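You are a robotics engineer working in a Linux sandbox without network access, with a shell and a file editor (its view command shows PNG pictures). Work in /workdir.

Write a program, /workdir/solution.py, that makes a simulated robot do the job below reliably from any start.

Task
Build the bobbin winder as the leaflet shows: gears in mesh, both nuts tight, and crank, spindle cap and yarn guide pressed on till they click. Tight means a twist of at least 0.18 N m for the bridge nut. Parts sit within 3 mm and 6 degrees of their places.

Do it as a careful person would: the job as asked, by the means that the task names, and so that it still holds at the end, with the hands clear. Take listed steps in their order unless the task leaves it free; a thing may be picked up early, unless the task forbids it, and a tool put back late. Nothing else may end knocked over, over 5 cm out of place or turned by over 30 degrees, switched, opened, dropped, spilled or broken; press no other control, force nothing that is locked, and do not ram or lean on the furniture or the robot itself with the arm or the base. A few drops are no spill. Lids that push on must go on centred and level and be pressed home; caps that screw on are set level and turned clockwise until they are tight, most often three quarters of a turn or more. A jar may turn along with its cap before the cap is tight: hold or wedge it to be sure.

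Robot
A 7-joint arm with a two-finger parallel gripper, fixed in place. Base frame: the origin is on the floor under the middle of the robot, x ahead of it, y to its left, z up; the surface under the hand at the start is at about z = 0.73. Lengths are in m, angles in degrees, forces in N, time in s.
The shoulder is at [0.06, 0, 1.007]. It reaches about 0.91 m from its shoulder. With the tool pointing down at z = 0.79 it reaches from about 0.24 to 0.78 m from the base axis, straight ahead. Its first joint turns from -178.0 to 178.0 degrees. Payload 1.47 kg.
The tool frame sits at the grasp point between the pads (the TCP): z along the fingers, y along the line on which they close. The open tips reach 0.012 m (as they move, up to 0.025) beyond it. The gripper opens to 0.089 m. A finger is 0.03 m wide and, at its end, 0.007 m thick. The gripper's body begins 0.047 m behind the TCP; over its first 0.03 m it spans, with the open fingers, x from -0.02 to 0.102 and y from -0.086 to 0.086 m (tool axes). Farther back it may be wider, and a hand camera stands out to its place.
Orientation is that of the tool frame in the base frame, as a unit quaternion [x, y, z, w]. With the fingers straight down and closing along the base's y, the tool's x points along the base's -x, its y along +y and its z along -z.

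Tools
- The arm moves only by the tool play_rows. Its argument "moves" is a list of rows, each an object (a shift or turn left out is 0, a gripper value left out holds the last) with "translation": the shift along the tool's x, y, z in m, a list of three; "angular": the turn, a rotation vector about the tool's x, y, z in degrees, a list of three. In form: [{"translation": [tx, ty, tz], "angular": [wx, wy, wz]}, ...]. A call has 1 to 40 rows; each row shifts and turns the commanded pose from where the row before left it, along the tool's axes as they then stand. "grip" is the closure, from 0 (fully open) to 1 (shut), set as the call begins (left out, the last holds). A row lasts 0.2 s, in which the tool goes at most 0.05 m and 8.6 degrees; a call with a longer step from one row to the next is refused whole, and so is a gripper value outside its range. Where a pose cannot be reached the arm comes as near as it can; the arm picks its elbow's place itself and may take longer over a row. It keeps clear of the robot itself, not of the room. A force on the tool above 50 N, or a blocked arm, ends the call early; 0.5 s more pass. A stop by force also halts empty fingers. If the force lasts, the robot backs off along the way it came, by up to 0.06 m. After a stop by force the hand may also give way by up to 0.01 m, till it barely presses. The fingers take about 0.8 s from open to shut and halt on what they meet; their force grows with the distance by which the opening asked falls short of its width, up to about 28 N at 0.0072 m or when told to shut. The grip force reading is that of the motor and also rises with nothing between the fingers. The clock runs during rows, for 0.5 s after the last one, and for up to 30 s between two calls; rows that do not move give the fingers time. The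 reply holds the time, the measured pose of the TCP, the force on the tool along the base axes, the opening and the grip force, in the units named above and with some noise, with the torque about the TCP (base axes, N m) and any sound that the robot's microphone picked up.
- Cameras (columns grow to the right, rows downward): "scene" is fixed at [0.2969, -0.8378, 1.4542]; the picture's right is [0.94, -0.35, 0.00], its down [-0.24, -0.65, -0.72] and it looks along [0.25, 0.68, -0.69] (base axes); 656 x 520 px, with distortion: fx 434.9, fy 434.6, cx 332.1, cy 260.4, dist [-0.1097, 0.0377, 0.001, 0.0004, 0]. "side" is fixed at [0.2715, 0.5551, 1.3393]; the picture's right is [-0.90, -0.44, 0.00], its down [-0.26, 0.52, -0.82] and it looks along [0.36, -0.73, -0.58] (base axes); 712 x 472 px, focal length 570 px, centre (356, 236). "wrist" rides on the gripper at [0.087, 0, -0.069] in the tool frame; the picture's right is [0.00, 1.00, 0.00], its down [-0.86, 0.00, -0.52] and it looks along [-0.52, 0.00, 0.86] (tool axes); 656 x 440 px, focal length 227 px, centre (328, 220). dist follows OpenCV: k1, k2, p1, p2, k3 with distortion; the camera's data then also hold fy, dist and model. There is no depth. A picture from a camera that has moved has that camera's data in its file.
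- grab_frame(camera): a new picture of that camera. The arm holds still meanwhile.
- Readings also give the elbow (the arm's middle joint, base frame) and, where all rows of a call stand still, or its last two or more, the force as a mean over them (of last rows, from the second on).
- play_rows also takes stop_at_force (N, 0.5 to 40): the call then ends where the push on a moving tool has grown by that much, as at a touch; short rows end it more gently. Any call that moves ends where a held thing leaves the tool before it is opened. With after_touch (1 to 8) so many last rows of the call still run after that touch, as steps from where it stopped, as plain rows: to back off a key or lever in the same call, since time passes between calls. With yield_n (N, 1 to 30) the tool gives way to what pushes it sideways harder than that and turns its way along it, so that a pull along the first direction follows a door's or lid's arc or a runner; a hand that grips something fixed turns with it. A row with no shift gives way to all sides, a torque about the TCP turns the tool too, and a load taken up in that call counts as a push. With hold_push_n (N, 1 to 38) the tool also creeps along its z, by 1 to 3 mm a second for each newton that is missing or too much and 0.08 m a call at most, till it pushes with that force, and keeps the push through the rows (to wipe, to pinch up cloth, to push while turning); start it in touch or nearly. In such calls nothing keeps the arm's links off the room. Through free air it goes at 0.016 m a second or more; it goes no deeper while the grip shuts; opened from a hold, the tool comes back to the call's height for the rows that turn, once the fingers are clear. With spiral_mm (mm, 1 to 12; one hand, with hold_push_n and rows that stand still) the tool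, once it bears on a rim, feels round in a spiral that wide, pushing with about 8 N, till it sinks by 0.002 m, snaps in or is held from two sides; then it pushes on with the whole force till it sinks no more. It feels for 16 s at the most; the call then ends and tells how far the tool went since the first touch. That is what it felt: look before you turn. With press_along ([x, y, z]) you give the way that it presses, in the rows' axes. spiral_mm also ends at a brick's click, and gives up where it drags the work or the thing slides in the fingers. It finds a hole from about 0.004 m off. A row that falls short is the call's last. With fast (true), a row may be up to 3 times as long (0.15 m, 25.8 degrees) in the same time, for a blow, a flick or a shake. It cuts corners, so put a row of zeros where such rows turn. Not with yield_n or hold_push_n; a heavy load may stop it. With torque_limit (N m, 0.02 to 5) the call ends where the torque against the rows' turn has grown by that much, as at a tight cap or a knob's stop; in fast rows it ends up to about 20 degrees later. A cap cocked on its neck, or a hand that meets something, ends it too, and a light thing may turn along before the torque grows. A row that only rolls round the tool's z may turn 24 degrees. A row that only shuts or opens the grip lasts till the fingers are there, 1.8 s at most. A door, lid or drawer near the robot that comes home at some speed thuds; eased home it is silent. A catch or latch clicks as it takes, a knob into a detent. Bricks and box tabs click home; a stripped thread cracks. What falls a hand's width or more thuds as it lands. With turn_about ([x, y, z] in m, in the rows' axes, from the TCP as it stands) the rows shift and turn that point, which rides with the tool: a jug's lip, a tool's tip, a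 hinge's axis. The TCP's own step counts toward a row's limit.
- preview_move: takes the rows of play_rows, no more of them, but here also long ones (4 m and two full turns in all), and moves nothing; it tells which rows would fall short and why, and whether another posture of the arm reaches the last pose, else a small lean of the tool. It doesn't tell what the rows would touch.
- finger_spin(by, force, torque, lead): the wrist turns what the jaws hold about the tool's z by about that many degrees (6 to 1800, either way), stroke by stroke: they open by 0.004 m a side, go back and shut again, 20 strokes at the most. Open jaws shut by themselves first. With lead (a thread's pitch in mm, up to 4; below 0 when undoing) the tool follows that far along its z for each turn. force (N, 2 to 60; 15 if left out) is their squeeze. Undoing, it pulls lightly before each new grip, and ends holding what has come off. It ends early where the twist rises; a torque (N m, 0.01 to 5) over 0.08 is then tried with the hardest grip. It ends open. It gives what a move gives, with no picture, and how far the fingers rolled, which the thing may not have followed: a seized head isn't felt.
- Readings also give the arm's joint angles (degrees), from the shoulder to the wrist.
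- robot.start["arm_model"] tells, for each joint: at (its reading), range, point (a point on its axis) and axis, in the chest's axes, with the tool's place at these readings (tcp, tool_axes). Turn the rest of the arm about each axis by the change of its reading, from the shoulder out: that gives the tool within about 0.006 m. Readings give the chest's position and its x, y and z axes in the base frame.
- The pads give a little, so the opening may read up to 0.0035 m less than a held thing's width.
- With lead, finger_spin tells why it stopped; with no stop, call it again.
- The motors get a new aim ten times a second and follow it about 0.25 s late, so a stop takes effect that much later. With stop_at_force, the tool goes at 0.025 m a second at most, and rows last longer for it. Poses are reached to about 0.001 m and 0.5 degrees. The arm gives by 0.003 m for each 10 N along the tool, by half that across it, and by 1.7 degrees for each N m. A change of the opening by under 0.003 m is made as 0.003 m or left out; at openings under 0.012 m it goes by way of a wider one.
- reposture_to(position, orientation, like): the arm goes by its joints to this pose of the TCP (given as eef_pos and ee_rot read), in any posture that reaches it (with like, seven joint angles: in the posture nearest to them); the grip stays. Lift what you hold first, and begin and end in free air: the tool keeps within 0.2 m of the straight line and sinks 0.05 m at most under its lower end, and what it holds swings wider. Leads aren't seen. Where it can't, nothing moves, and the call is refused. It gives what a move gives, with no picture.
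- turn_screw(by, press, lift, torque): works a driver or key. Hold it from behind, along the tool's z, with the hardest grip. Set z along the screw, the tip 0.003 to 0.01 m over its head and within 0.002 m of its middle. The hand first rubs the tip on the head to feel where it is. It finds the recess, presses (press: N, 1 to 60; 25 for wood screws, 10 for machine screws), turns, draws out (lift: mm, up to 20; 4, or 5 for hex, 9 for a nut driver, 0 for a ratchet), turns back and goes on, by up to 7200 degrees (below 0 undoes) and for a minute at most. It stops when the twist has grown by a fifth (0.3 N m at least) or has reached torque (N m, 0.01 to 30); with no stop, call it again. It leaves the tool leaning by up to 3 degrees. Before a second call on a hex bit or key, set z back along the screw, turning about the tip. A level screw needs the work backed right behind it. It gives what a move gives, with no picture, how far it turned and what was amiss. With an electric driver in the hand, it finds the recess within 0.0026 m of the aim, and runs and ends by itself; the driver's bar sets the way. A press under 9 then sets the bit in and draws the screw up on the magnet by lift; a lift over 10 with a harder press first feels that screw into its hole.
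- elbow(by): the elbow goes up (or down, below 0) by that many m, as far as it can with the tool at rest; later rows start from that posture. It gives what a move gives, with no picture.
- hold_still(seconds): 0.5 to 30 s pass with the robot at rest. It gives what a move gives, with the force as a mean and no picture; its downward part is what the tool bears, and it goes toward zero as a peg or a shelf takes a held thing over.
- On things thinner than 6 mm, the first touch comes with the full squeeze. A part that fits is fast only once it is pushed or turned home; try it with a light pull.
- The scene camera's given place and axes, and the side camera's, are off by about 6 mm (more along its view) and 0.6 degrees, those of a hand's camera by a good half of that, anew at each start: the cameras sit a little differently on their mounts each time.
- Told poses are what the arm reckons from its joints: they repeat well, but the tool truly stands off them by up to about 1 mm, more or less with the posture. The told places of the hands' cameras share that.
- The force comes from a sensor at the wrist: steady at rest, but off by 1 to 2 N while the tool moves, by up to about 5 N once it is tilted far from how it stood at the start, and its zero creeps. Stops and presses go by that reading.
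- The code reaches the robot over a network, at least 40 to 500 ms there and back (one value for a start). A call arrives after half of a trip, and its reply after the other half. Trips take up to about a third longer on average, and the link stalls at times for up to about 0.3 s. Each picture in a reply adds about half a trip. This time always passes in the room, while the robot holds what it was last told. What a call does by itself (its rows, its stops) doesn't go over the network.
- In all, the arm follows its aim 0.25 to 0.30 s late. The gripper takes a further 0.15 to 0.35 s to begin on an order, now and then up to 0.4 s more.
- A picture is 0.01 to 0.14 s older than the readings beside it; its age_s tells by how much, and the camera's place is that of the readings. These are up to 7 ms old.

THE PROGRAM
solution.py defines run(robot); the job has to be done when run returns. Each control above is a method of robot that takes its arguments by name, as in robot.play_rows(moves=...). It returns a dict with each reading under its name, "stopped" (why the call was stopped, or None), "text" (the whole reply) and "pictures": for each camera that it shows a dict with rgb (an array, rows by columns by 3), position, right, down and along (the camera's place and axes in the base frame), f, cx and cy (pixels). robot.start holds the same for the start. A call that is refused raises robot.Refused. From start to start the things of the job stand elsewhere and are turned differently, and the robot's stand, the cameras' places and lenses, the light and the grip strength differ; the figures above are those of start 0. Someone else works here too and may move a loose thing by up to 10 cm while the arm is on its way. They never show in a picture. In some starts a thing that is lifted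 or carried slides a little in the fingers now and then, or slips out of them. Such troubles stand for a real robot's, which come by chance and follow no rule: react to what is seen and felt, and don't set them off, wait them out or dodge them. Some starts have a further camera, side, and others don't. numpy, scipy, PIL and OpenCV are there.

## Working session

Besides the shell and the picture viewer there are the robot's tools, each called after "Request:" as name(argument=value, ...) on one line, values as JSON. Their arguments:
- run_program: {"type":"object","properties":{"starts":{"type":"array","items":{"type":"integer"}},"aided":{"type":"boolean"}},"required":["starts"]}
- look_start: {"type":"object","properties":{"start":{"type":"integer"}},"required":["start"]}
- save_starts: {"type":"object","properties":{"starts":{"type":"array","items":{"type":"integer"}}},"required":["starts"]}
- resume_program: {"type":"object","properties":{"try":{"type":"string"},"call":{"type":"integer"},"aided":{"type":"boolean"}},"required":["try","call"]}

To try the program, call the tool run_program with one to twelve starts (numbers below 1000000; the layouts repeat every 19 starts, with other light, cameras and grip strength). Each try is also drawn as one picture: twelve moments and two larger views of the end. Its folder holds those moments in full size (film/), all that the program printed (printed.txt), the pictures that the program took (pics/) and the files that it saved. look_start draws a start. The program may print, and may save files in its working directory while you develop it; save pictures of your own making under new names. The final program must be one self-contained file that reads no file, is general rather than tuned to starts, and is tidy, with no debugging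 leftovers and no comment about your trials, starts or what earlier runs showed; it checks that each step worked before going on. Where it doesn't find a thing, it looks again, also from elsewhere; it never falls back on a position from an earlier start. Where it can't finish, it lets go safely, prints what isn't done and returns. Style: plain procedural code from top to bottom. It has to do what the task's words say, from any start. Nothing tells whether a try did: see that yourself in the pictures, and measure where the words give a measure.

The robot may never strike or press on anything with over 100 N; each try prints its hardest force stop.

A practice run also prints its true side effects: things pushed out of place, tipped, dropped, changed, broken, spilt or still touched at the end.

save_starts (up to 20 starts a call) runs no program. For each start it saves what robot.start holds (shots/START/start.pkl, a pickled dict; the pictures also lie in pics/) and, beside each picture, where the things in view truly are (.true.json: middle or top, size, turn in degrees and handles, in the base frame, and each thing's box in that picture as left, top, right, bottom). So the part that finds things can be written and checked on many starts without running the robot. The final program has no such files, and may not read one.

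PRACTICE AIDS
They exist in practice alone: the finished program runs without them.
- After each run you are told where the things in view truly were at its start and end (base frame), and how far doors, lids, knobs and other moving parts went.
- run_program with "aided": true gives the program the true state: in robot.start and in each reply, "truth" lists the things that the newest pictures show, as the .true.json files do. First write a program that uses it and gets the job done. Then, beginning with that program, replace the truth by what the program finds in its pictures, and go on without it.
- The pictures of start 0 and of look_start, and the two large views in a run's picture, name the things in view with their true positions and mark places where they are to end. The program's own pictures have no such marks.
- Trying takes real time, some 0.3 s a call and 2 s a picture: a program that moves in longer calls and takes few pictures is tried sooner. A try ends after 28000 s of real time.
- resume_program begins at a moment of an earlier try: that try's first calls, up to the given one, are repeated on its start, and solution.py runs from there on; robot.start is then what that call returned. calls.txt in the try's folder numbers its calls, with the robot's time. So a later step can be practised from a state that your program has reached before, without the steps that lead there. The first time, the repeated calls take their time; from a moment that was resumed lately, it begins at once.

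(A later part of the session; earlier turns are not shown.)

```bash
cd /workdir && cat src/2_vision.py src/3_search.py
```

```text
# ---------------------------------------------------------------- pictures

def prepared(picture, hand, opening):
    """A wrist picture with the hand's pose, its gradients and its log colours."""
    smooth = cv2.GaussianBlur(picture["rgb"].astype(np.float32), (0, 0), 0.6)
    red, green, blue = np.log(smooth + 8).transpose(2, 0, 1)
    return dict(hand=hand, opening=opening, f=picture["f"],
                centre=np.array([picture["cx"], picture["cy"]]) - 0.5,
                across=cv2.Scharr(smooth, -1, 1, 0) / 32, down=cv2.Scharr(smooth, -1, 0, 1) / 32,
                tones=np.dstack([(red + green + blue) / 3, red - green + 0.42 * (blue - green),
                                 blue - green]))


def learn_mount(picture):
    """Where the camera is said to sit on the hand."""
    camera = np.eye(4)
    camera[:3] = np.array([picture[key] for key in ("right", "down", "along", "position")]).T
    NOW["mount"] = inv(NOW["hand"]) @ camera


def camera_of(view):
    return view["hand"] @ NOW["mount"]


def pixels_of(view, points):
    local = placed(inv(camera_of(view)), points)
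    return local[..., :2] / np.maximum(local[..., 2:], 1e-3) * view["f"] + view["centre"]


def sampled(image, pixels):
    """The image read at these pixels; 0 outside it."""
    flat = pixels.reshape(-1, 2).clip(-9, 9999).astype(np.float32)
    grid = np.vstack([flat, np.zeros((512 - len(flat) % 512, 2), np.float32)])
    values = cv2.remap(image, grid.reshape(-1, 512, 2), None, cv2.INTER_LINEAR)
    return values.reshape(len(grid), -1)[:len(flat)].reshape(pixels.shape[:-1] + image.shape[2:])


def blot_out(image, view, points):
    outline = pixels_of(view, points).clip(-9999, 9999).round().astype(np.int32)
    cv2.fillConvexPoly(image, cv2.convexHull(outline), 0)


def free_of_hand(view):
    """1 where the picture shows something else than the hand."""
    if view.get("masked with") is not NOW["mount"]:
        free = np.zeros(view["tones"].shape[:2], np.float32)
        free[3:-3, 3:-3] = 1
        boxes = hand_boxes(view["opening"])[:9] + MM * np.array([-1, 1] * 3)
        for corners in corners_of(boxes):
            blot_out(free, view, placed(view["hand"], corners))
        view["free"], view["masked with"] = free, NOW["mount"]
    return view["free"]


def unexplained(view, margin):
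    """1 where the picture shows neither the hand nor a known thing."""
    free = np.ones(view["tones"].shape[:2], np.float32)
    for thing in NOW["things"]:
        for solid in thing["solids"]:
            blot_out(free, view, placed(thing["pose"], solid["outline"]))
    return cv2.erode(free, np.ones((2 * margin + 1,) * 2)) * free_of_hand(view)


def in_sight(thing, view, points):
    """Which points of a thing the camera sees, past the hand and all known things."""
    eye = camera_of(view)[:3, 3]
    world = placed(thing["pose"], points)
    seen = sampled(free_of_hand(view), pixels_of(view, world)) > 0.9
    way = middle_of(thing) - eye
    for other in [thing] + [other for other in NOW["things"] if other is not thing]:
        off = middle_of(other) - eye
        near = norm(off - way * np.clip(off @ way / (way @ way), 0, 1))
        if near < other["size"] + thing["size"] and seen.any():
            back = inv(other["pose"])
            seen[seen] = ~blocked(other["solids"], placed(back, world[seen]), placed(back, eye))
    return seen


def edges_in(thing, view):
    """The visible edge points of a thing, their pixels and their normals in the picture."""
    eye = placed(inv(thing["pose"]), camera_of(view)[:3, 3])
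    edges = [(thing["rim"], thing["tangents"])]
    for cone in [solid for solid in thing["solids"] if solid["form"] == "cone"]:
        off, z, r = eye[:2] - cone["at"], cone["z"], cone["r"]
        cosine = (r[0] + (r[1] - r[0]) * (eye[2] - z[0]) / (z[1] - z[0])) / max(norm(off), MM)
        for side in (-1, 1) if abs(cosine) < 0.95 else ():
            angle = np.arctan2(off[1], off[0]) + side * np.arccos(cosine)
            ends = np.c_[cone["at"] + r[:, None] * [np.cos(angle), np.sin(angle)], z]
            edges.append(line(*ends, min(thing["spacing"] * 0.6, 2 * MM)))
    points, tangents = [np.concatenate(column) for column in zip(*edges)]
    seen = in_sight(thing, view, points)
    points, ahead = [placed(thing["pose"], p[seen]) for p in (points, points + 1e-4 * tangents)]
    pixels = pixels_of(view, points)
    along = unit(pixels_of(view, ahead) - pixels)
    return points, pixels, np.c_[-along[:, 1], along[:, 0]]


def nearest_edges(view, pixels, normals, reach):
    """How far along each normal the picture has an edge, and how clear it is (0 to 1)."""
    offsets = np.arange(-reach - 1, reach + 1.01, 0.5)
    spots = pixels[:, None] + offsets[:, None] * normals[:, None]
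    across, down = sampled(view["across"], spots), sampled(view["down"], spots)
    nx, ny = normals.T[:, :, None, None]
    slope = norm(across * nx + down * ny, axis=2)
    askew = norm(across * ny - down * nx, axis=2)
    inner = slope[:, 2:-2]
    peak = (inner >= slope[:, 1:-3]) & (inner >= slope[:, 3:-1])
    best = np.argmax(inner * peak * np.exp(-0.5 * (offsets[2:-2] / reach) ** 2), 1)
    rows = np.arange(len(pixels))
    before, top, after = [slope[rows, best + k] for k in (0, 2, 4)]
    fine = np.clip(0.5 * (before - after) / np.minimum(before - 2 * top + after, -1e-3), -0.5, 0.5)
    clear = peak[rows, best] * top ** 2 / (top ** 2 + 64 + 2 * askew[rows, best + 2] ** 2)
    return offsets[best + 2] + fine, clear


def edge_strength(view, pixels, normals):
    """How plain an edge the picture has at these pixels, across these normals (0 to 1)."""
    slope = norm(sampled(view["across"], pixels) * normals[:, :1]
                 + sampled(view["down"], pixels) * normals[:, 1:], axis=-1)
    return slope / (slope + 15)


def fit(thing, views, play, reaches=(4, 3, 2, 1.5), axes=np.eye(3), mount_play=np.zeros(6)):
    """Move a thing till its edges lie on those in the pictures. play tells how far it may
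    be off along the axes (mm) and about them (degrees); mount_play, the same for the camera."""
    spread = np.r_[play, mount_play] * np.tile(np.repeat([MM, np.radians(1)], 3), 2)
    moved = np.zeros(12)
    for reach in reaches:
        pivot, rows, misses, weights = middle_of(thing), [], [], []
        for view in views:
            points, pixels, normals = edges_in(thing, view)
            if len(points) < 12:
                continue
            miss, clear = nearest_edges(view, pixels, normals, reach)
            camera = camera_of(view)
            local = placed(inv(camera), points)
            inward = -(normals * local[:, :2]).sum(1) / local[:, 2]
            pull = np.c_[normals, inward] * view["f"] / local[:, 2:]
            push = pull @ camera[:3, :3].T
            rows.append(np.c_[push @ axes, np.cross(points - pivot, push) @ axes,
                              -pull, -np.cross(local, pull)] * spread)
            misses.append(miss)
            weights.append(clear * min(1, 80 / len(points)) / 0.5 ** 2)
        if not rows:
            return
        rows, misses, weights = [np.concatenate(column) for column in (rows, misses, weights)]
        step = np.zeros(12)
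        for scale in (1, 0.5, 0.33, 0.33):
            trust = weights / (1 + ((misses - rows @ step) / (scale * reach)) ** 2)
            step = np.linalg.solve((rows.T * trust) @ rows + np.eye(12),
                                   (rows.T * trust) @ misses - moved)
        moved += step
        step = step * spread
        thing["pose"] = (shift(*axes @ step[:3]) @ turned_about(pivot, spin(axes @ step[3:6]))
                         @ thing["pose"])
        if np.any(mount_play):
            NOW["mount"] = NOW["mount"] @ shift(*step[6:9]) @ spin(step[9:])


# ---------------------------------------------------------- finding things

# Ranges of lightness, redness and blueness, as logarithms against the table's wood.
COLOURS = {
    "wood": ((-0.55, 0.55), (-0.04, 0.06), (-0.19, 0.22)),
    "wood in any light": ((-1, 0.9), (-0.08, 0.1), (-0.35, 0.19)),
    "shade": ((-1.3, -0.3), (-0.04, 0.07), (-0.18, 0.12)),
    "beech": ((-0.2, 0.9), (-0.05, 0.06), (-0.2, 0.16)),
    "birch": ((-0.8, 0.7), (-0.12, -0.025), (-0.05, 0.23)),
    "black": ((-3, -0.22), (-0.1, 0.08), (0.08, 0.55)),
    "blue": ((-1.6, 0.4), (-0.4, 0.1), (0.52, 1.4)),
    "brass": ((-2, 0.45), (-0.6, -0.02), (-2.5, -0.22)),
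    "brown": ((-2, -0.28), (0.07, 0.28), (-0.35, 0.3)),
    "green": ((-1.6, 0.3), (-0.7, -0.16), (0.08, 0.45)),
    "orange": ((-1.1, 0.2), (0.11, 0.33), (-0.55, -0.04)),
    "red": ((-1.8, 0.35), (0.33, 1.3), (-0.05, 0.5)),
    "steel": ((-0.45, 1), (-0.11, 0.06), (0.2, 0.55)),
    "white": ((-0.15, 1), (-0.14, 0.02), (0.22, 0.5)),
    "paper": ((-0.15, 1), (-0.14, 0.04), (0.2, 0.55)),
}
SOFTNESS = np.array([0.08, 0.012, 0.025], np.float32)
CELL = 3 * MM
WORK_AREA = np.array([[0.2, -0.84], [1.05, 0.84]])
ON_TABLE, ANYHOW = (3, 3, 0, 0, 0, 4), (4, 4, 4, 10, 10, 10)
MOUNT_PLAY = (4, 4, 4, 0.5, 0.5, 0.5)


def likeness(tones, colour):
    """How well tones suit a colour, from 0 to 1."""
    low, high = (np.array(COLOURS[colour]).T + NOW["wood"]).astype(np.float32)
    above = tones - low
    # Where the picture's red is burnt out, a thing may be redder than it looks.
    above[..., 1] += 0.07 * (tones @ np.float32([1, 0.667, -0.613]) > np.log(258))
    inside = np.minimum(above, high - tones) / SOFTNESS
    return (0.5 + 0.5 * np.tanh(inside / 2)).prod(-1)


def busyness(view):
    """Over 1 where the picture has an edge, under 1 where it is as calm as the wood's grain."""
    slope = np.sqrt((view["across"] ** 2 + view["down"] ** 2).sum(2))
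    return cv2.dilate(slope, np.ones((3, 3))) / float(0.07 * np.exp(NOW["wood"][0]))


def from_above(view, image, area, height):
    """An image of the view, cast on a level plane and laid out in cells (x by y)."""
    lens = np.array([[view["f"], 0, view["centre"][0]], [0, view["f"], view["centre"][1]],
                     [0, 0, 1]])
    cells = np.array([[0, CELL, area[0, 0]], [CELL, 0, area[0, 1]], [0, 0, TABLE + height],
                      [0, 0, 1]])
    mapping = lens @ inv(camera_of(view))[:3] @ cells
    rows, columns = np.round((area[1] - area[0]) / CELL).astype(int)
    cast = cv2.warpPerspective(image, mapping, (columns, rows),
                               flags=cv2.INTER_LINEAR | cv2.WARP_INVERSE_MAP)
    depth = mapping[2, 0] * np.arange(columns) + mapping[2, 1] * np.arange(rows)[:, None]
    cast[depth + mapping[2, 2] < 0.05] = 0
    return cast


def cells_of(points):
    """Index of these points in maps of the work area."""
    cells = np.round((points[..., :2] - WORK_AREA[0]) / CELL).astype(int)
    return tuple(cells.clip(0, np.array(NOW["table"].shape) - 1).T)


def map_table(views):
    """Learn the colour of the table, which fills the room ahead, and how far it goes."""
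    points = lattice(spaced(0.35, 0.75, 0.01), spaced(-0.4, 0.4, 0.01), [TABLE])
    tones = [sampled(view["tones"], pixels)[sampled(free_of_hand(view), pixels) > 0.9]
             for view in views for pixels in [pixels_of(view, points)]]
    NOW["wood"] = np.median(np.vstack(tones), 0)
    votes = sum(from_above(view, (likeness(view["tones"], "wood in any light") - 0.55)
                           * free_of_hand(view), WORK_AREA, 0) for view in views)
    patches = ndimage.label(ndimage.binary_opening(votes > 0.05, iterations=7))[0]
    wooden = patches == 1 + np.argmax(np.bincount(patches.ravel())[1:])
    table = np.zeros(wooden.shape, np.uint8)
    cv2.fillConvexPoly(table, cv2.convexHull(cv2.findNonZero(wooden.astype(np.uint8))), 1)
    NOW["table"] = ndimage.distance_transform_edt(np.pad(table, 1))[1:-1, 1:-1] * CELL


def close_off(leaflet):
    """No part lies under the leaflet: its stand is there."""
    under = np.zeros(NOW["table"].shape, bool)
    under[cells_of(placed(leaflet["pose"], leaflet["hull"]))] = True
    NOW["table"] = np.minimum(NOW["table"], ndimage.distance_transform_edt(~under) * CELL + 0.012)


def map_clutter(views):
    """Points of whatever else stands on the table: the columns that hide it in every view."""
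    images = []
    for view in views:
        free = unexplained(view, 5)
        wooden = np.maximum(likeness(view["tones"], "wood"), likeness(view["tones"], "shade"))
        bare = (wooden > 0.25) & (busyness(view) < 1)
        images.append(np.dstack([free * bare, free * ~bare]))
    standing, points = NOW["table"] > 0.03, [np.zeros((0, 3))]
    for height in np.arange(0.004, 0.13, 0.006):
        bare, hidden = sum(from_above(view, image, WORK_AREA, height)
                           for view, image in zip(views, images)).transpose(2, 0, 1)
        standing &= (bare < 0.5) & (hidden > 1.5)
        cells = np.argwhere(standing)
        points.append(np.c_[WORK_AREA[0] + cells * CELL, np.full(len(cells), TABLE + height)])
    NOW["clutter"] = np.vstack(points)


def probes_of(kind, rest):
    """Points on a resting part with their colours, points on its edges, and points round it."""
    shuffle = np.random.default_rng(0).permutation
    above = placed(inv(rest), UP)
    facing = kind["normals"] @ rest[2, :3]
    covered = blocked(kind["solids"], kind["skin"] + 0.3 * MM * kind["normals"], above)
    inner = np.r_[shuffle(np.flatnonzero(~covered & (facing > 0.3)))[:40],
                  shuffle(np.flatnonzero(np.abs(facing) < 0.3))[:20]]
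    skin = placed(rest, (kind["skin"] - 1.5 * MM * kind["normals"])[inner])
    rim = placed(rest, shuffle(kind["rim"][~blocked(kind["solids"], kind["rim"], above)])[:40])
    hull = placed(rest, kind["hull"])
    foot = hull[hull[:, 2] < 0.08, :2]
    ring = lattice(*[spaced(side.min() - 0.01, side.max() + 0.01, 2 * MM) for side in foot.T], [0])
    distance = cKDTree(foot).query(ring[:, :2])[0]
    ring = shuffle(ring[(distance > 4.5 * MM) & (distance < 7 * MM)])
    under = blocked(kind["solids"], placed(inv(rest), ring), above)
    return skin, kind["colours"][inner], rim, ring[np.argsort(under, kind="stable")[:40]]


def odd_stances(kind):
    """The ways in which a part that fell may lie on or against other things."""
    if kind["period"] < 360:
        leaning = [turn("y", angle) for angle in np.arange(22.5, 181, 22.5)]
    else:
        leaning = [turn(axis, angle) @ rest for rest in kind["rests"] + [UPSIDE_DOWN, ON_SIDE]
                   for axis in "xy" for angle in (-30, -15, 15, 30)]
    return kind["rests"] + [laid_down(kind, stance) for stance in leaning]


def likely_poses(name, views, area, rests, heights):
    """Poses, on the table or so high over it, at which the views' colours and edges suit a
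    part; the best come first."""
    kind, layers, found, askew = KIT[name], {}, [], len(heights) > 1
    border = int(kind["size"] / CELL) + 6
    wider = area + np.array([[-1], [1]]) * border * CELL
    masks = [free_of_hand(view) if askew else unexplained(view, 2) for view in views]
    looks = {colour: [likeness(view["tones"], colour) for view in views]
             for colour in {"wood", *kind["colours"]}}
    looks["edge"] = [np.tanh(0.5 * busyness(view) ** 2) for view in views]

    def layer(look, height):
        """How much the views have that look at that height, from -100 to 100."""
        key = look, round(height / (2 * CELL))
        if key not in layers:
            total = sum(from_above(view, cv2.merge([(image - 0.5) * mask, mask]), wider,
                                   key[1] * 2 * CELL)
                        for view, image, mask in zip(views, looks[look], masks))
            layers[key] = np.round(200 * total[..., 0] / (total[..., 1] + 0.3)).astype(np.int8)
        return layers[key]

    def gathered(maps, points, yaws):
        rows, columns = np.array(maps[0].shape) - 2 * border
        totals = np.zeros((len(yaws), rows, columns), np.int16)
        for total, yaw in zip(totals, yaws):
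            offsets = (placed(turn("z", yaw), points)[:, :2] / CELL).round().astype(int) + border
            for image, (i, j) in zip(maps, offsets):
                total += image[i:i + rows, j:j + columns]
        return totals / np.float32(200 * len(maps))

    step = np.clip(np.degrees(2 * CELL / kind["size"]), 3, 15)
    sectors = [spaced(start, start + 60, step) for start in range(0, 360, 60)]
    for rest in rests:
        skin, colours, rim, ring = probes_of(kind, rest)
        round_one = kind["period"] < 360 and abs(rest[2, 2]) > 0.99
        for height, yaws in product(heights, [[0]] if round_one else sectors):
            around = (0.4 * layer("wood", 0) * (not askew)
                      - 0.6 * np.max([layer(c, height) for c in set(colours)], 0)).astype(np.int8)
            inside = gathered([layer(c, z + height) for c, z in zip(colours, skin[:, 2])],
                              skin, yaws)
            outline = (gathered([layer("edge", z + height) for z in rim[:, 2]], rim, yaws) / 2
                       + gathered([around] * len(ring), ring, yaws))
            scores = inside + np.minimum(outline, 2 * inside + 0.3)
            best = scores.max(0)
            for i, j in np.argwhere((best == ndimage.maximum_filter(best, 9)) & (best > 0.1)):
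                found.append((best[i, j], np.r_[area[0] + CELL * np.array([i, j]), TABLE + height],
                              yaws[np.argmax(scores[:, i, j])], rest))
    for _, place, yaw, rest in sorted(found, key=lambda entry: -entry[0]):
        if NOW["table"][cells_of(place)] > 0.015:
            yield shift(*place) @ turn("z", yaw) @ rest


def edge_support(thing, view):
    """The share of a thing's edges that a picture bears out, and how many it could show."""
    _, pixels, normals = edges_in(thing, view)
    if len(pixels) < 12:
        return 0.0, 0
    miss, clear = nearest_edges(view, pixels, normals, 2)
    return np.mean(clear * np.exp(-0.5 * miss ** 2)), len(pixels)


def rating(thing, views):
    """How well the pictures bear a thing out by its edges and colours, from 0 to 1."""
    marks, weights = [0.0], [1e-9]
    for view in views:
        support, count = edge_support(thing, view)
        eye = placed(inv(thing["pose"]), camera_of(view)[:3, 3])
        facing = (unit(eye - thing["skin"]) * thing["normals"]).sum(1)
        front = np.flatnonzero(facing > 0.3)
        front = front[::1 + len(front) // 150]
        front = front[in_sight(thing, view, (thing["skin"] + 0.3 * MM * thing["normals"])[front])]
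        if count and len(front):
            tones = sampled(view["tones"], pixels_of(view, placed(thing["pose"],
                                                                  thing["skin"][front])))
            suits = np.zeros(len(front))
            for colour in set(thing["colours"][front]):
                suits += likeness(tones, colour) * (thing["colours"][front] == colour)
            marks.append(np.sqrt(support * np.average(suits, weights=facing[front])))
            weights.append(count)
    return np.average(marks, weights=weights)


def share_in_sight(thing, view):
    """How much of a thing's near side a picture shows, past the hand and the other things."""
    eye = placed(inv(thing["pose"]), camera_of(view)[:3, 3])
    points = (thing["skin"] + 0.3 * MM * thing["normals"])[::1 + len(thing["skin"]) // 300]
    points = points[~blocked(thing["solids"], points, eye)]
    return in_sight(thing, view, points).sum() / max(len(points), 1)


def best_views(thing, views, count=3):
    """The views that show most of a thing, and from nearest by."""
    def worth(view):
        if not sampled(free_of_hand(view), pixels_of(view, hull)).any():
            return 0
        return share_in_sight(thing, view) ** 2 / norm(camera_of(view)[:3, 3] - middle_of(thing))

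    hull = placed(thing["pose"], thing["hull"][::9])
    worths = [worth(view) for view in views]
    return [views[k] for k in np.argsort(worths)[::-1][:count] if worths[k] > 0.2]


def snap_to_edges(thing, views, poses, offsets):
    """Give a thing that one of the poses, moved by one of the offsets, with most edges under it."""
    marks = np.zeros((len(poses), len(offsets)))
    for mark, pose in zip(marks, poses):
        thing["pose"] = pose
        for view in views:
            points, _, normals = edges_in(thing, view)
            every = slice(None, None, 1 + len(points) // 250)
            pixels = pixels_of(view, points[every] + offsets[:, None])
            mark += edge_strength(view, pixels, normals[every]).sum(1) / (pixels.shape[1] + 10)
    pose, offset = np.unravel_index(np.argmax(marks), marks.shape)
    thing["pose"] = shift(*offsets[offset]) @ poses[pose]


def settle(thing, views, play=ON_TABLE, within=6 * MM):
    """Fit a thing whose place is roughly known; a gear's teeth may stand anyhow."""
    spins = np.arange(0, thing["period"], 2.5) if 0 < thing["period"] < 360 else [0]
    span = np.linspace(-within, within, 11)
    snap_to_edges(thing, views[:2], [thing["pose"] @ turn("z", angle) for angle in spins],
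                  lattice(span, span, [0]))
    fit(thing, views, play, (3, 2, 1.5, 1.5))


def overlap(a, b):
    """Whether two things would stand in each other's place."""
    if norm(middle_of(a) - middle_of(b)) > a["size"] + b["size"]:
        return False
    small, big = sorted((a, b), key=lambda thing: thing["size"])
    skin = placed(inv(big["pose"]) @ small["pose"], small["skin"])
    return np.mean(inside_of(big["solids"], skin)
                   | (cKDTree(big["skin"]).query(skin)[0] < 3 * MM)) > 0.4


def has_room(thing):
    return not any(overlap(thing, known) for known in NOW["things"])


def credit(thing, views):
    """A candidate's rating, less something if few views show it, if it lies far from the base
    plate, or if the fingers have felt for it there in vain."""
    shown = min(1, sum(share_in_sight(thing, view) for view in views) / 1.8)
    off = norm(middle_of(thing) - middle_of(NOW["base"] or thing))
    in_vain = sum(name == thing["name"] and norm(middle_of(thing) - place) < thing["size"]
                  for name, place in NOW["in vain"])
    return rating(thing, views) * shown ** 0.4 * min(1, 1.5 - 0.8 * off) * 0.75 ** in_vain


def search(name, views, area=WORK_AREA, rests=None, askew=False):
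    """The likeliest place of a part that isn't among the known things yet, or None. An askew
    part needn't rest on the bare table."""
    found, play = [], ANYHOW if askew else ON_TABLE
    poses = likely_poses(name, views, area,
                         odd_stances(KIT[name]) if askew else rests or KIT[name]["rests"],
                         np.arange(0, 0.075, 0.012) if askew else [0])
    things = (dict(thing_at(name, pose), awkward=askew) for pose in poses)
    for thing in islice(filter(has_room, things), 50 if askew else 10):
        shown = best_views(thing, views, 4 if askew else 3)
        fit(thing, shown, play, (6, 5, 4, 3) if askew else (4, 3))
        if rating(thing, shown) > 0.2 and has_room(thing):
            settle(thing, shown, play)
            if name in EITHER_WAY_UP and thing["pose"][2, 2] < 0:
                thing["pose"] = flipped(thing)
            found.append(dict(thing, rating=credit(thing, shown)))
    best = max(found, key=lambda thing: thing["rating"], default=None)
    return best if best and best["rating"] > 0.38 else None
```

```bash
cd /workdir && cat lab.py t28.py dbg.py build.sh rs.sh; ls runs | tail -50
```

```text
import glob,pickle,time,sys
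from dev import sheet
from PIL import Image
exec(''.join(open(f).read() for f in sorted(glob.glob('src/*.py'))))
np.set_printoptions(precision=4,suppress=True,linewidth=200)
NOW['lost']={}
NAMES={'winder base':'base','wooden bobbin':'bobbin','bridge nut':'nut'}
def tpose(t):
    n=NAMES.get(t['name'],t['name']);K=KIT[n];y=t['yaw'];r=K['rests'][0]
    y={'base':y+90,'bridge':y+90,'yarn guide':y+90}.get(n,y)
    if n=='crank' and t['tilt']<45: r=K['rests'][2]
    return n,shift(*t['centre'][:2],TABLE)@turn('z',y)@r
def load(path):
    L=pickle.load(open(path,'rb'));V=[]
    for c in L:
        H=np.eye(4);H[:3,:3]=c['R'];H[:3,3]=c['p'];v=prepared(c,H,c['opening']);v.update(rgb=c['rgb'],tag=c['tag'],truth=c.get('truth'));V.append(v)
    NOW.update(mount=np.eye(4),things=[])
    T=[thing_at(*tpose(t)) for t in L[0].get('all',[]) if NAMES.get(t['name'],t['name']) in KIT]
    return L,V,T
def show(view,things,z=2,mask=True):
    I=cv2.resize(view['rgb'],None,fx=z,fy=z,interpolation=cv2.INTER_CUBIC)
    if mask:
        m=cv2.resize(free_of_hand(view),None,fx=z,fy=z)<.5;I[m]=I[m]*.6+[0,0,100]
    for t in things:
        for u,v in (edges_in(t,view)[1]+.5)*z-.5: cv2.circle(I,(int(round(u)),int(round(v))),0,(255,0,255),-1)
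    return I
def crop(view,t,half=None,size=300,things=None):
    c=pixels_of(view,middle_of(t));half=half or int(1.25*t['size']*view['f']/norm(middle_of(t)-camera_of(view)[:3,3]))+5
    z=size/2/half;M=np.array([[z,0,size/2-z*c[0]],[0,z,size/2-z*c[1]]])
    I=cv2.warpAffine(view['rgb'],M,(size,size),flags=cv2.INTER_CUBIC)
    for x in things or [t]:
        for u,v in edges_in(x,view)[1]*z+M[:,2]: cv2.circle(I,(int(round(u)),int(round(v))),0,(255,0,255),-1)
    return I
def mountstr(): return (NOW['mount'][:3,3]*1e3).round(1),np.degrees(rotation_vector(NOW['mount'])).round(2)

import json,os
class Run:
    def __init__(s,d):
        s.d=d=glob.glob(f'runs/{d}*')[0] if not os.path.isdir(d) else d;s.L=pickle.load(open(d+'/log.pkl','rb'));s.V=s.L['views'];learn_arm(s.L['start'])
        s.files={int(os.path.basename(f).split('_')[0]):f for f in glob.glob(d+'/pics/*_wrist.png')}
        s.byn={v['n']:v for v in s.V};F=[s.files[k] for k in sorted(s.files)][1:];s.files={v['n']:f for v,f in zip(s.V,F)};assert len(F)==len(s.V),(len(F),len(s.V))
    def view(s,n,state=True):
        e=s.byn[n];f=s.files[n];c=json.load(open(f[:-3]+'json'));c['rgb']=np.array(Image.open(f).convert('RGB'))
        v=prepared(c,e['hand'],e['opening']);v.update(rgb=c['rgb'],truth=e['truth'],n=n)
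        if state:
            T=[dict(thing_at(a,b),fitted=c) for a,b,c in e['things']]
            NOW.update(mount=e['mount'],things=T,wood=s.L['wood'],table=s.L['table'],clutter=s.L['clutter'],bumps=np.zeros((0,3)),hand=e['hand'],opening=e['opening'],lost={});NOW['in vain']=[];NOW['failed grasps']=[]
            NOW['base']=([t for t in T if t['name']=='base']+[None])[0]
            H=[t for t in T if t['name']==e['held']];NOW['held']=min(H,key=lambda t:norm(middle_of(t)-e['hand'][:3,3])) if H else None
        return v
def named(n): return [t for t in NOW['things'] if t['name']==n]
def save(ims,cols=4): 
    ims=list(ims);h,w=ims[0].shape[:2];ims+=[np.zeros_like(ims[0])]*(-len(ims)%cols)
    Image.fromarray(np.vstack([np.hstack(ims[i:i+cols]) for i in range(0,len(ims),cols)])).save('v/a.png')
from lab import *
for d in sorted(glob.glob('runs/031*')):
    R=Run(d)
    ns=[v['n'] for v in R.V if any(a=='crank' and c for a,b,c in v['things'])][:1]
    for n in ns:
        v=R.view(n); c=named('crank')[0]; seat=c['pose']
        T=[t for t in v['truth'] if t['name']=='crank']
        out=[]
        for a in (-25,-15,-10,-6,6,10,15,25):
            c['pose']=seat@turn('z',a)
            settle(c,[v],(1.5,1.5,1.5,0,0,2),2*MM)
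            out.append('%.1f (%.2f)'%(heading(c['pose'][:,0]),rating(c,[v])))
        print(d[5:],n,*out,'true',T and T[0]['yaw'])


# ======================= DEV WRAPPER
import pickle, time, traceback
np.set_printoptions(precision=4, suppress=True, linewidth=220)
DBG = dict(views=[], f=open('trace.txt', 'w'), clock=0, n=0, truth=[], depth=0)
_print = print
def tr(*a):
    _print('%4d %6.1f' % (DBG['n'], DBG['clock']), ' ' * DBG['depth'], *a, file=DBG['f'], flush=True)
def print(*a):
    tr('PRINT', *a); _print('[%d]' % DBG['clock'], *a)
    import sys
    if sys.exc_info()[0] not in (None, Setback) and 'Traceback' not in str(a): tr('CRASH', traceback.format_exc()[-900:])
SKIP = ('clock','eef_pos','ee_rot','force','wrist_torque','opening','grip_force','joint angles','elbow','chest position','chest axes','mean force')
class Spy:
    def __init__(s, robot): s.r = robot; s.start = robot.start; s.Refused = robot.Refused
    def __getattr__(s, name):
        def call(**k):
            try: r = getattr(s.r, name)(**k)
            except s.Refused as e: tr('REFUSED', name, e, k); raise
            DBG['n'] += 1
            if 'truth' in r: DBG['truth'] = r['truth']
            if name != 'grab_frame':
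                DBG['clock'] = r['clock']
                txt = ' / '.join(l.split('; the commanded')[0].replace('the force on the tool changed by as much as was asked', 'touch')[:200] for l in r['text'].split('\n') if l.split(':')[0] not in SKIP and 'joints allow' not in l)
                o = {a: (round(b, 2) if isinstance(b, float) else b) for a, b in k.items() if a in ('grip', 'stop_at_force', 'hold_push_n', 'spiral_mm')}
                tr('.', name[:4], len(k.get('moves', [])), *['%s=%s' % (a[:6], b) for a, b in o.items()], 'p', r['eef_pos'], 'F', r['force'], 'Tz', r['wrist_torque'][2], 'o', r['opening'], 'g', r['grip_force'], 'q', [round(x) for x in r['joint angles']], txt)
            return r
        return call
NAMES = {'winder base': 'base', 'wooden bobbin': 'bobbin', 'bridge nut': 'nut'}
def versus(thing):
    T = [t for t in DBG['truth'] if NAMES.get(t['name'], t['name']) == thing['name']]
    if not T: return ''
    c = middle_of(thing); t = min(T, key=lambda t: norm(c - t['centre']))
    return 'err %s tilt %s' % (((c - t['centre']) * 1e3).round(1), t['tilt'])
def six(p): return (p[:3, 3] * 1e3).round(1).tolist() + np.degrees(rotation_vector(p)).round(1).tolist()
def wrap(name, before=None, after=None):
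    f = globals()[name]
    def g(*a, **k):
        if before: tr(name.upper(), before(*a, **k))
        DBG['depth'] += 1; t0 = time.time()
        try: r = f(*a, **k)
        finally: DBG['depth'] -= 1
        if after: tr(name.upper(), '->', after(r, *a, **k), '(%.0fs)' % (time.time() - t0))
        return r
    globals()[name] = g
def _look(v):
    DBG['views'].append(dict(n=DBG['n'], hand=v['hand'], opening=v['opening'], truth=DBG['truth'], mount=NOW['mount'], held=NOW['held'] and NOW['held']['name'],
        things=[(t['name'], t['pose'], t['fitted']) for t in NOW['things']]))
    DBG['view'] = v
    return len(DBG['views']) - 1, held_err()
def hd(h): return 'az %d tilt %d' % (heading(h[:, 0]), angle_between(h[:3, 2], -UP) * np.sign(h[2, 0] + 1e-9))
wrap('look', after=_look)
wrap('do_step', lambda s: s['name'], lambda r, s: r)
wrap('take_stock', lambda: missing(), lambda r: (missing(), six(inv(DBG['m0']) @ NOW['mount'])))
wrap('search', after=lambda r, n, *a, **k: r and '%s %.2f %s up %.0f askew %s' % (n, r['rating'], middle_of(r), angle_between(r['pose'][:3, 2], UP), r['awkward']))
wrap('choose_part', after=lambda r, s: (middle_of(r[0]), hd(r[1]['twin'] @ r[1]['tool']), round(r[1]['opening'], 3), 'down' in r[1] and r[1]['down'][:2, 3]))
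wrap('is_there', after=lambda r, t, v, *a: '%s %s %.2f %s' % (t['name'], r, rating(t, v), versus(t)))
def held_err():
    t = NOW['held']; return versus(dict(t, pose=NOW['hand'] @ t['in hand'])) if t else ''
wrap('is_seated', after=lambda r, t, v: '%s %s %s' % (t['name'], r, versus(t)))
wrap('follow_base', after=lambda r: '%s %s' % (r, versus(NOW['base'])))
wrap('base_as_seen', after=lambda r, v: '%s gain %.2f %s' % (r[0] is not None, r[1], versus(NOW['base'])))
wrap('move_winder', lambda p: ((p - NOW['base']['pose'])[:3, 3] * 1e3).round(1))
wrap('nut_stroke', after=lambda r, h, a: '%d %.2f' % (a, r))
_rating = rating
def rating(t, v):
    r = _rating(t, v)
    if 'step' in t: tr('RATING', t['name'], '%.2f' % r, len(v))
    return r
wrap('feel_way', after=lambda r, *a, **k: 'short %.1f' % (r * 1e3))
for n in ('set_down', 'thread_on', 'let_go', 'get_clear'): wrap(n, lambda *a: '')
for n in ('tighten', 'press_home'): wrap(n, lambda *a: '', lambda r, *a: r)
wrap('learn_mount', after=lambda r, p: DBG.update(m0=NOW['mount']))
_run = run
def run(robot):
    try: _run(Spy(robot))
    except Exception: print(traceback.format_exc()[-900:])
    finally:
        pickle.dump(dict(views=DBG['views'], start={k: v for k, v in robot.start.items() if k != 'pictures'}, wood=NOW.get('wood'), table=NOW.get('table'), clutter=NOW.get('clutter')), open('log.pkl', 'wb'))
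#!/bin/bash
cd /workdir
cat src/*.py > prog.py
if [ "$1" = dbg ]; then cat prog.py dbg.py $2 > solution.py; else cp prog.py solution.py; fi
python -m py_compile solution.py && wc -l solution.py
#!/bin/bash
# rs.sh runprefix : short summary
for d in runs/$1*; do echo "== ${d#runs/} $(tail -1 $d/trace.txt | awk '{print $2}')s strokes $(grep -c NUT_STROKE $d/trace.txt) spins $(grep -c '\. fing' $d/trace.txt) refused $(grep -c REFUSED $d/trace.txt) base $(grep MOVE_WINDER $d/trace.txt | sed 's/.*MOVE_WINDER//; s/  */ /g' | tr -d '\n')"; grep PRINT $d/trace.txt | sed 's/  */ /g; s/PRINT//; s/Beginning again: //' | cut -c1-200; done
026_start59
026_start60
026_start64
026_start69
027_start56
027_start57
027_start58
027_start59
027_start60
027_start63
027_start64
027_start69
028_start57
028_start63
028_start64
028_start70
028_start71
028_start74
028_start75
028_start77
029_start63
029_start75
030_start100
030_start101
030_start102
030_start107
030_start109
030_start111
030_start112
030_start113
031_start115
031_start116
031_start117
031_start118
031_start119
031_start123
031_start124
031_start129
032_start115
032_start116
032_start118
032_start124
033_start114
033_start120
033_start121
033_start122
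033_start125
033_start126
033_start127
033_start128
```

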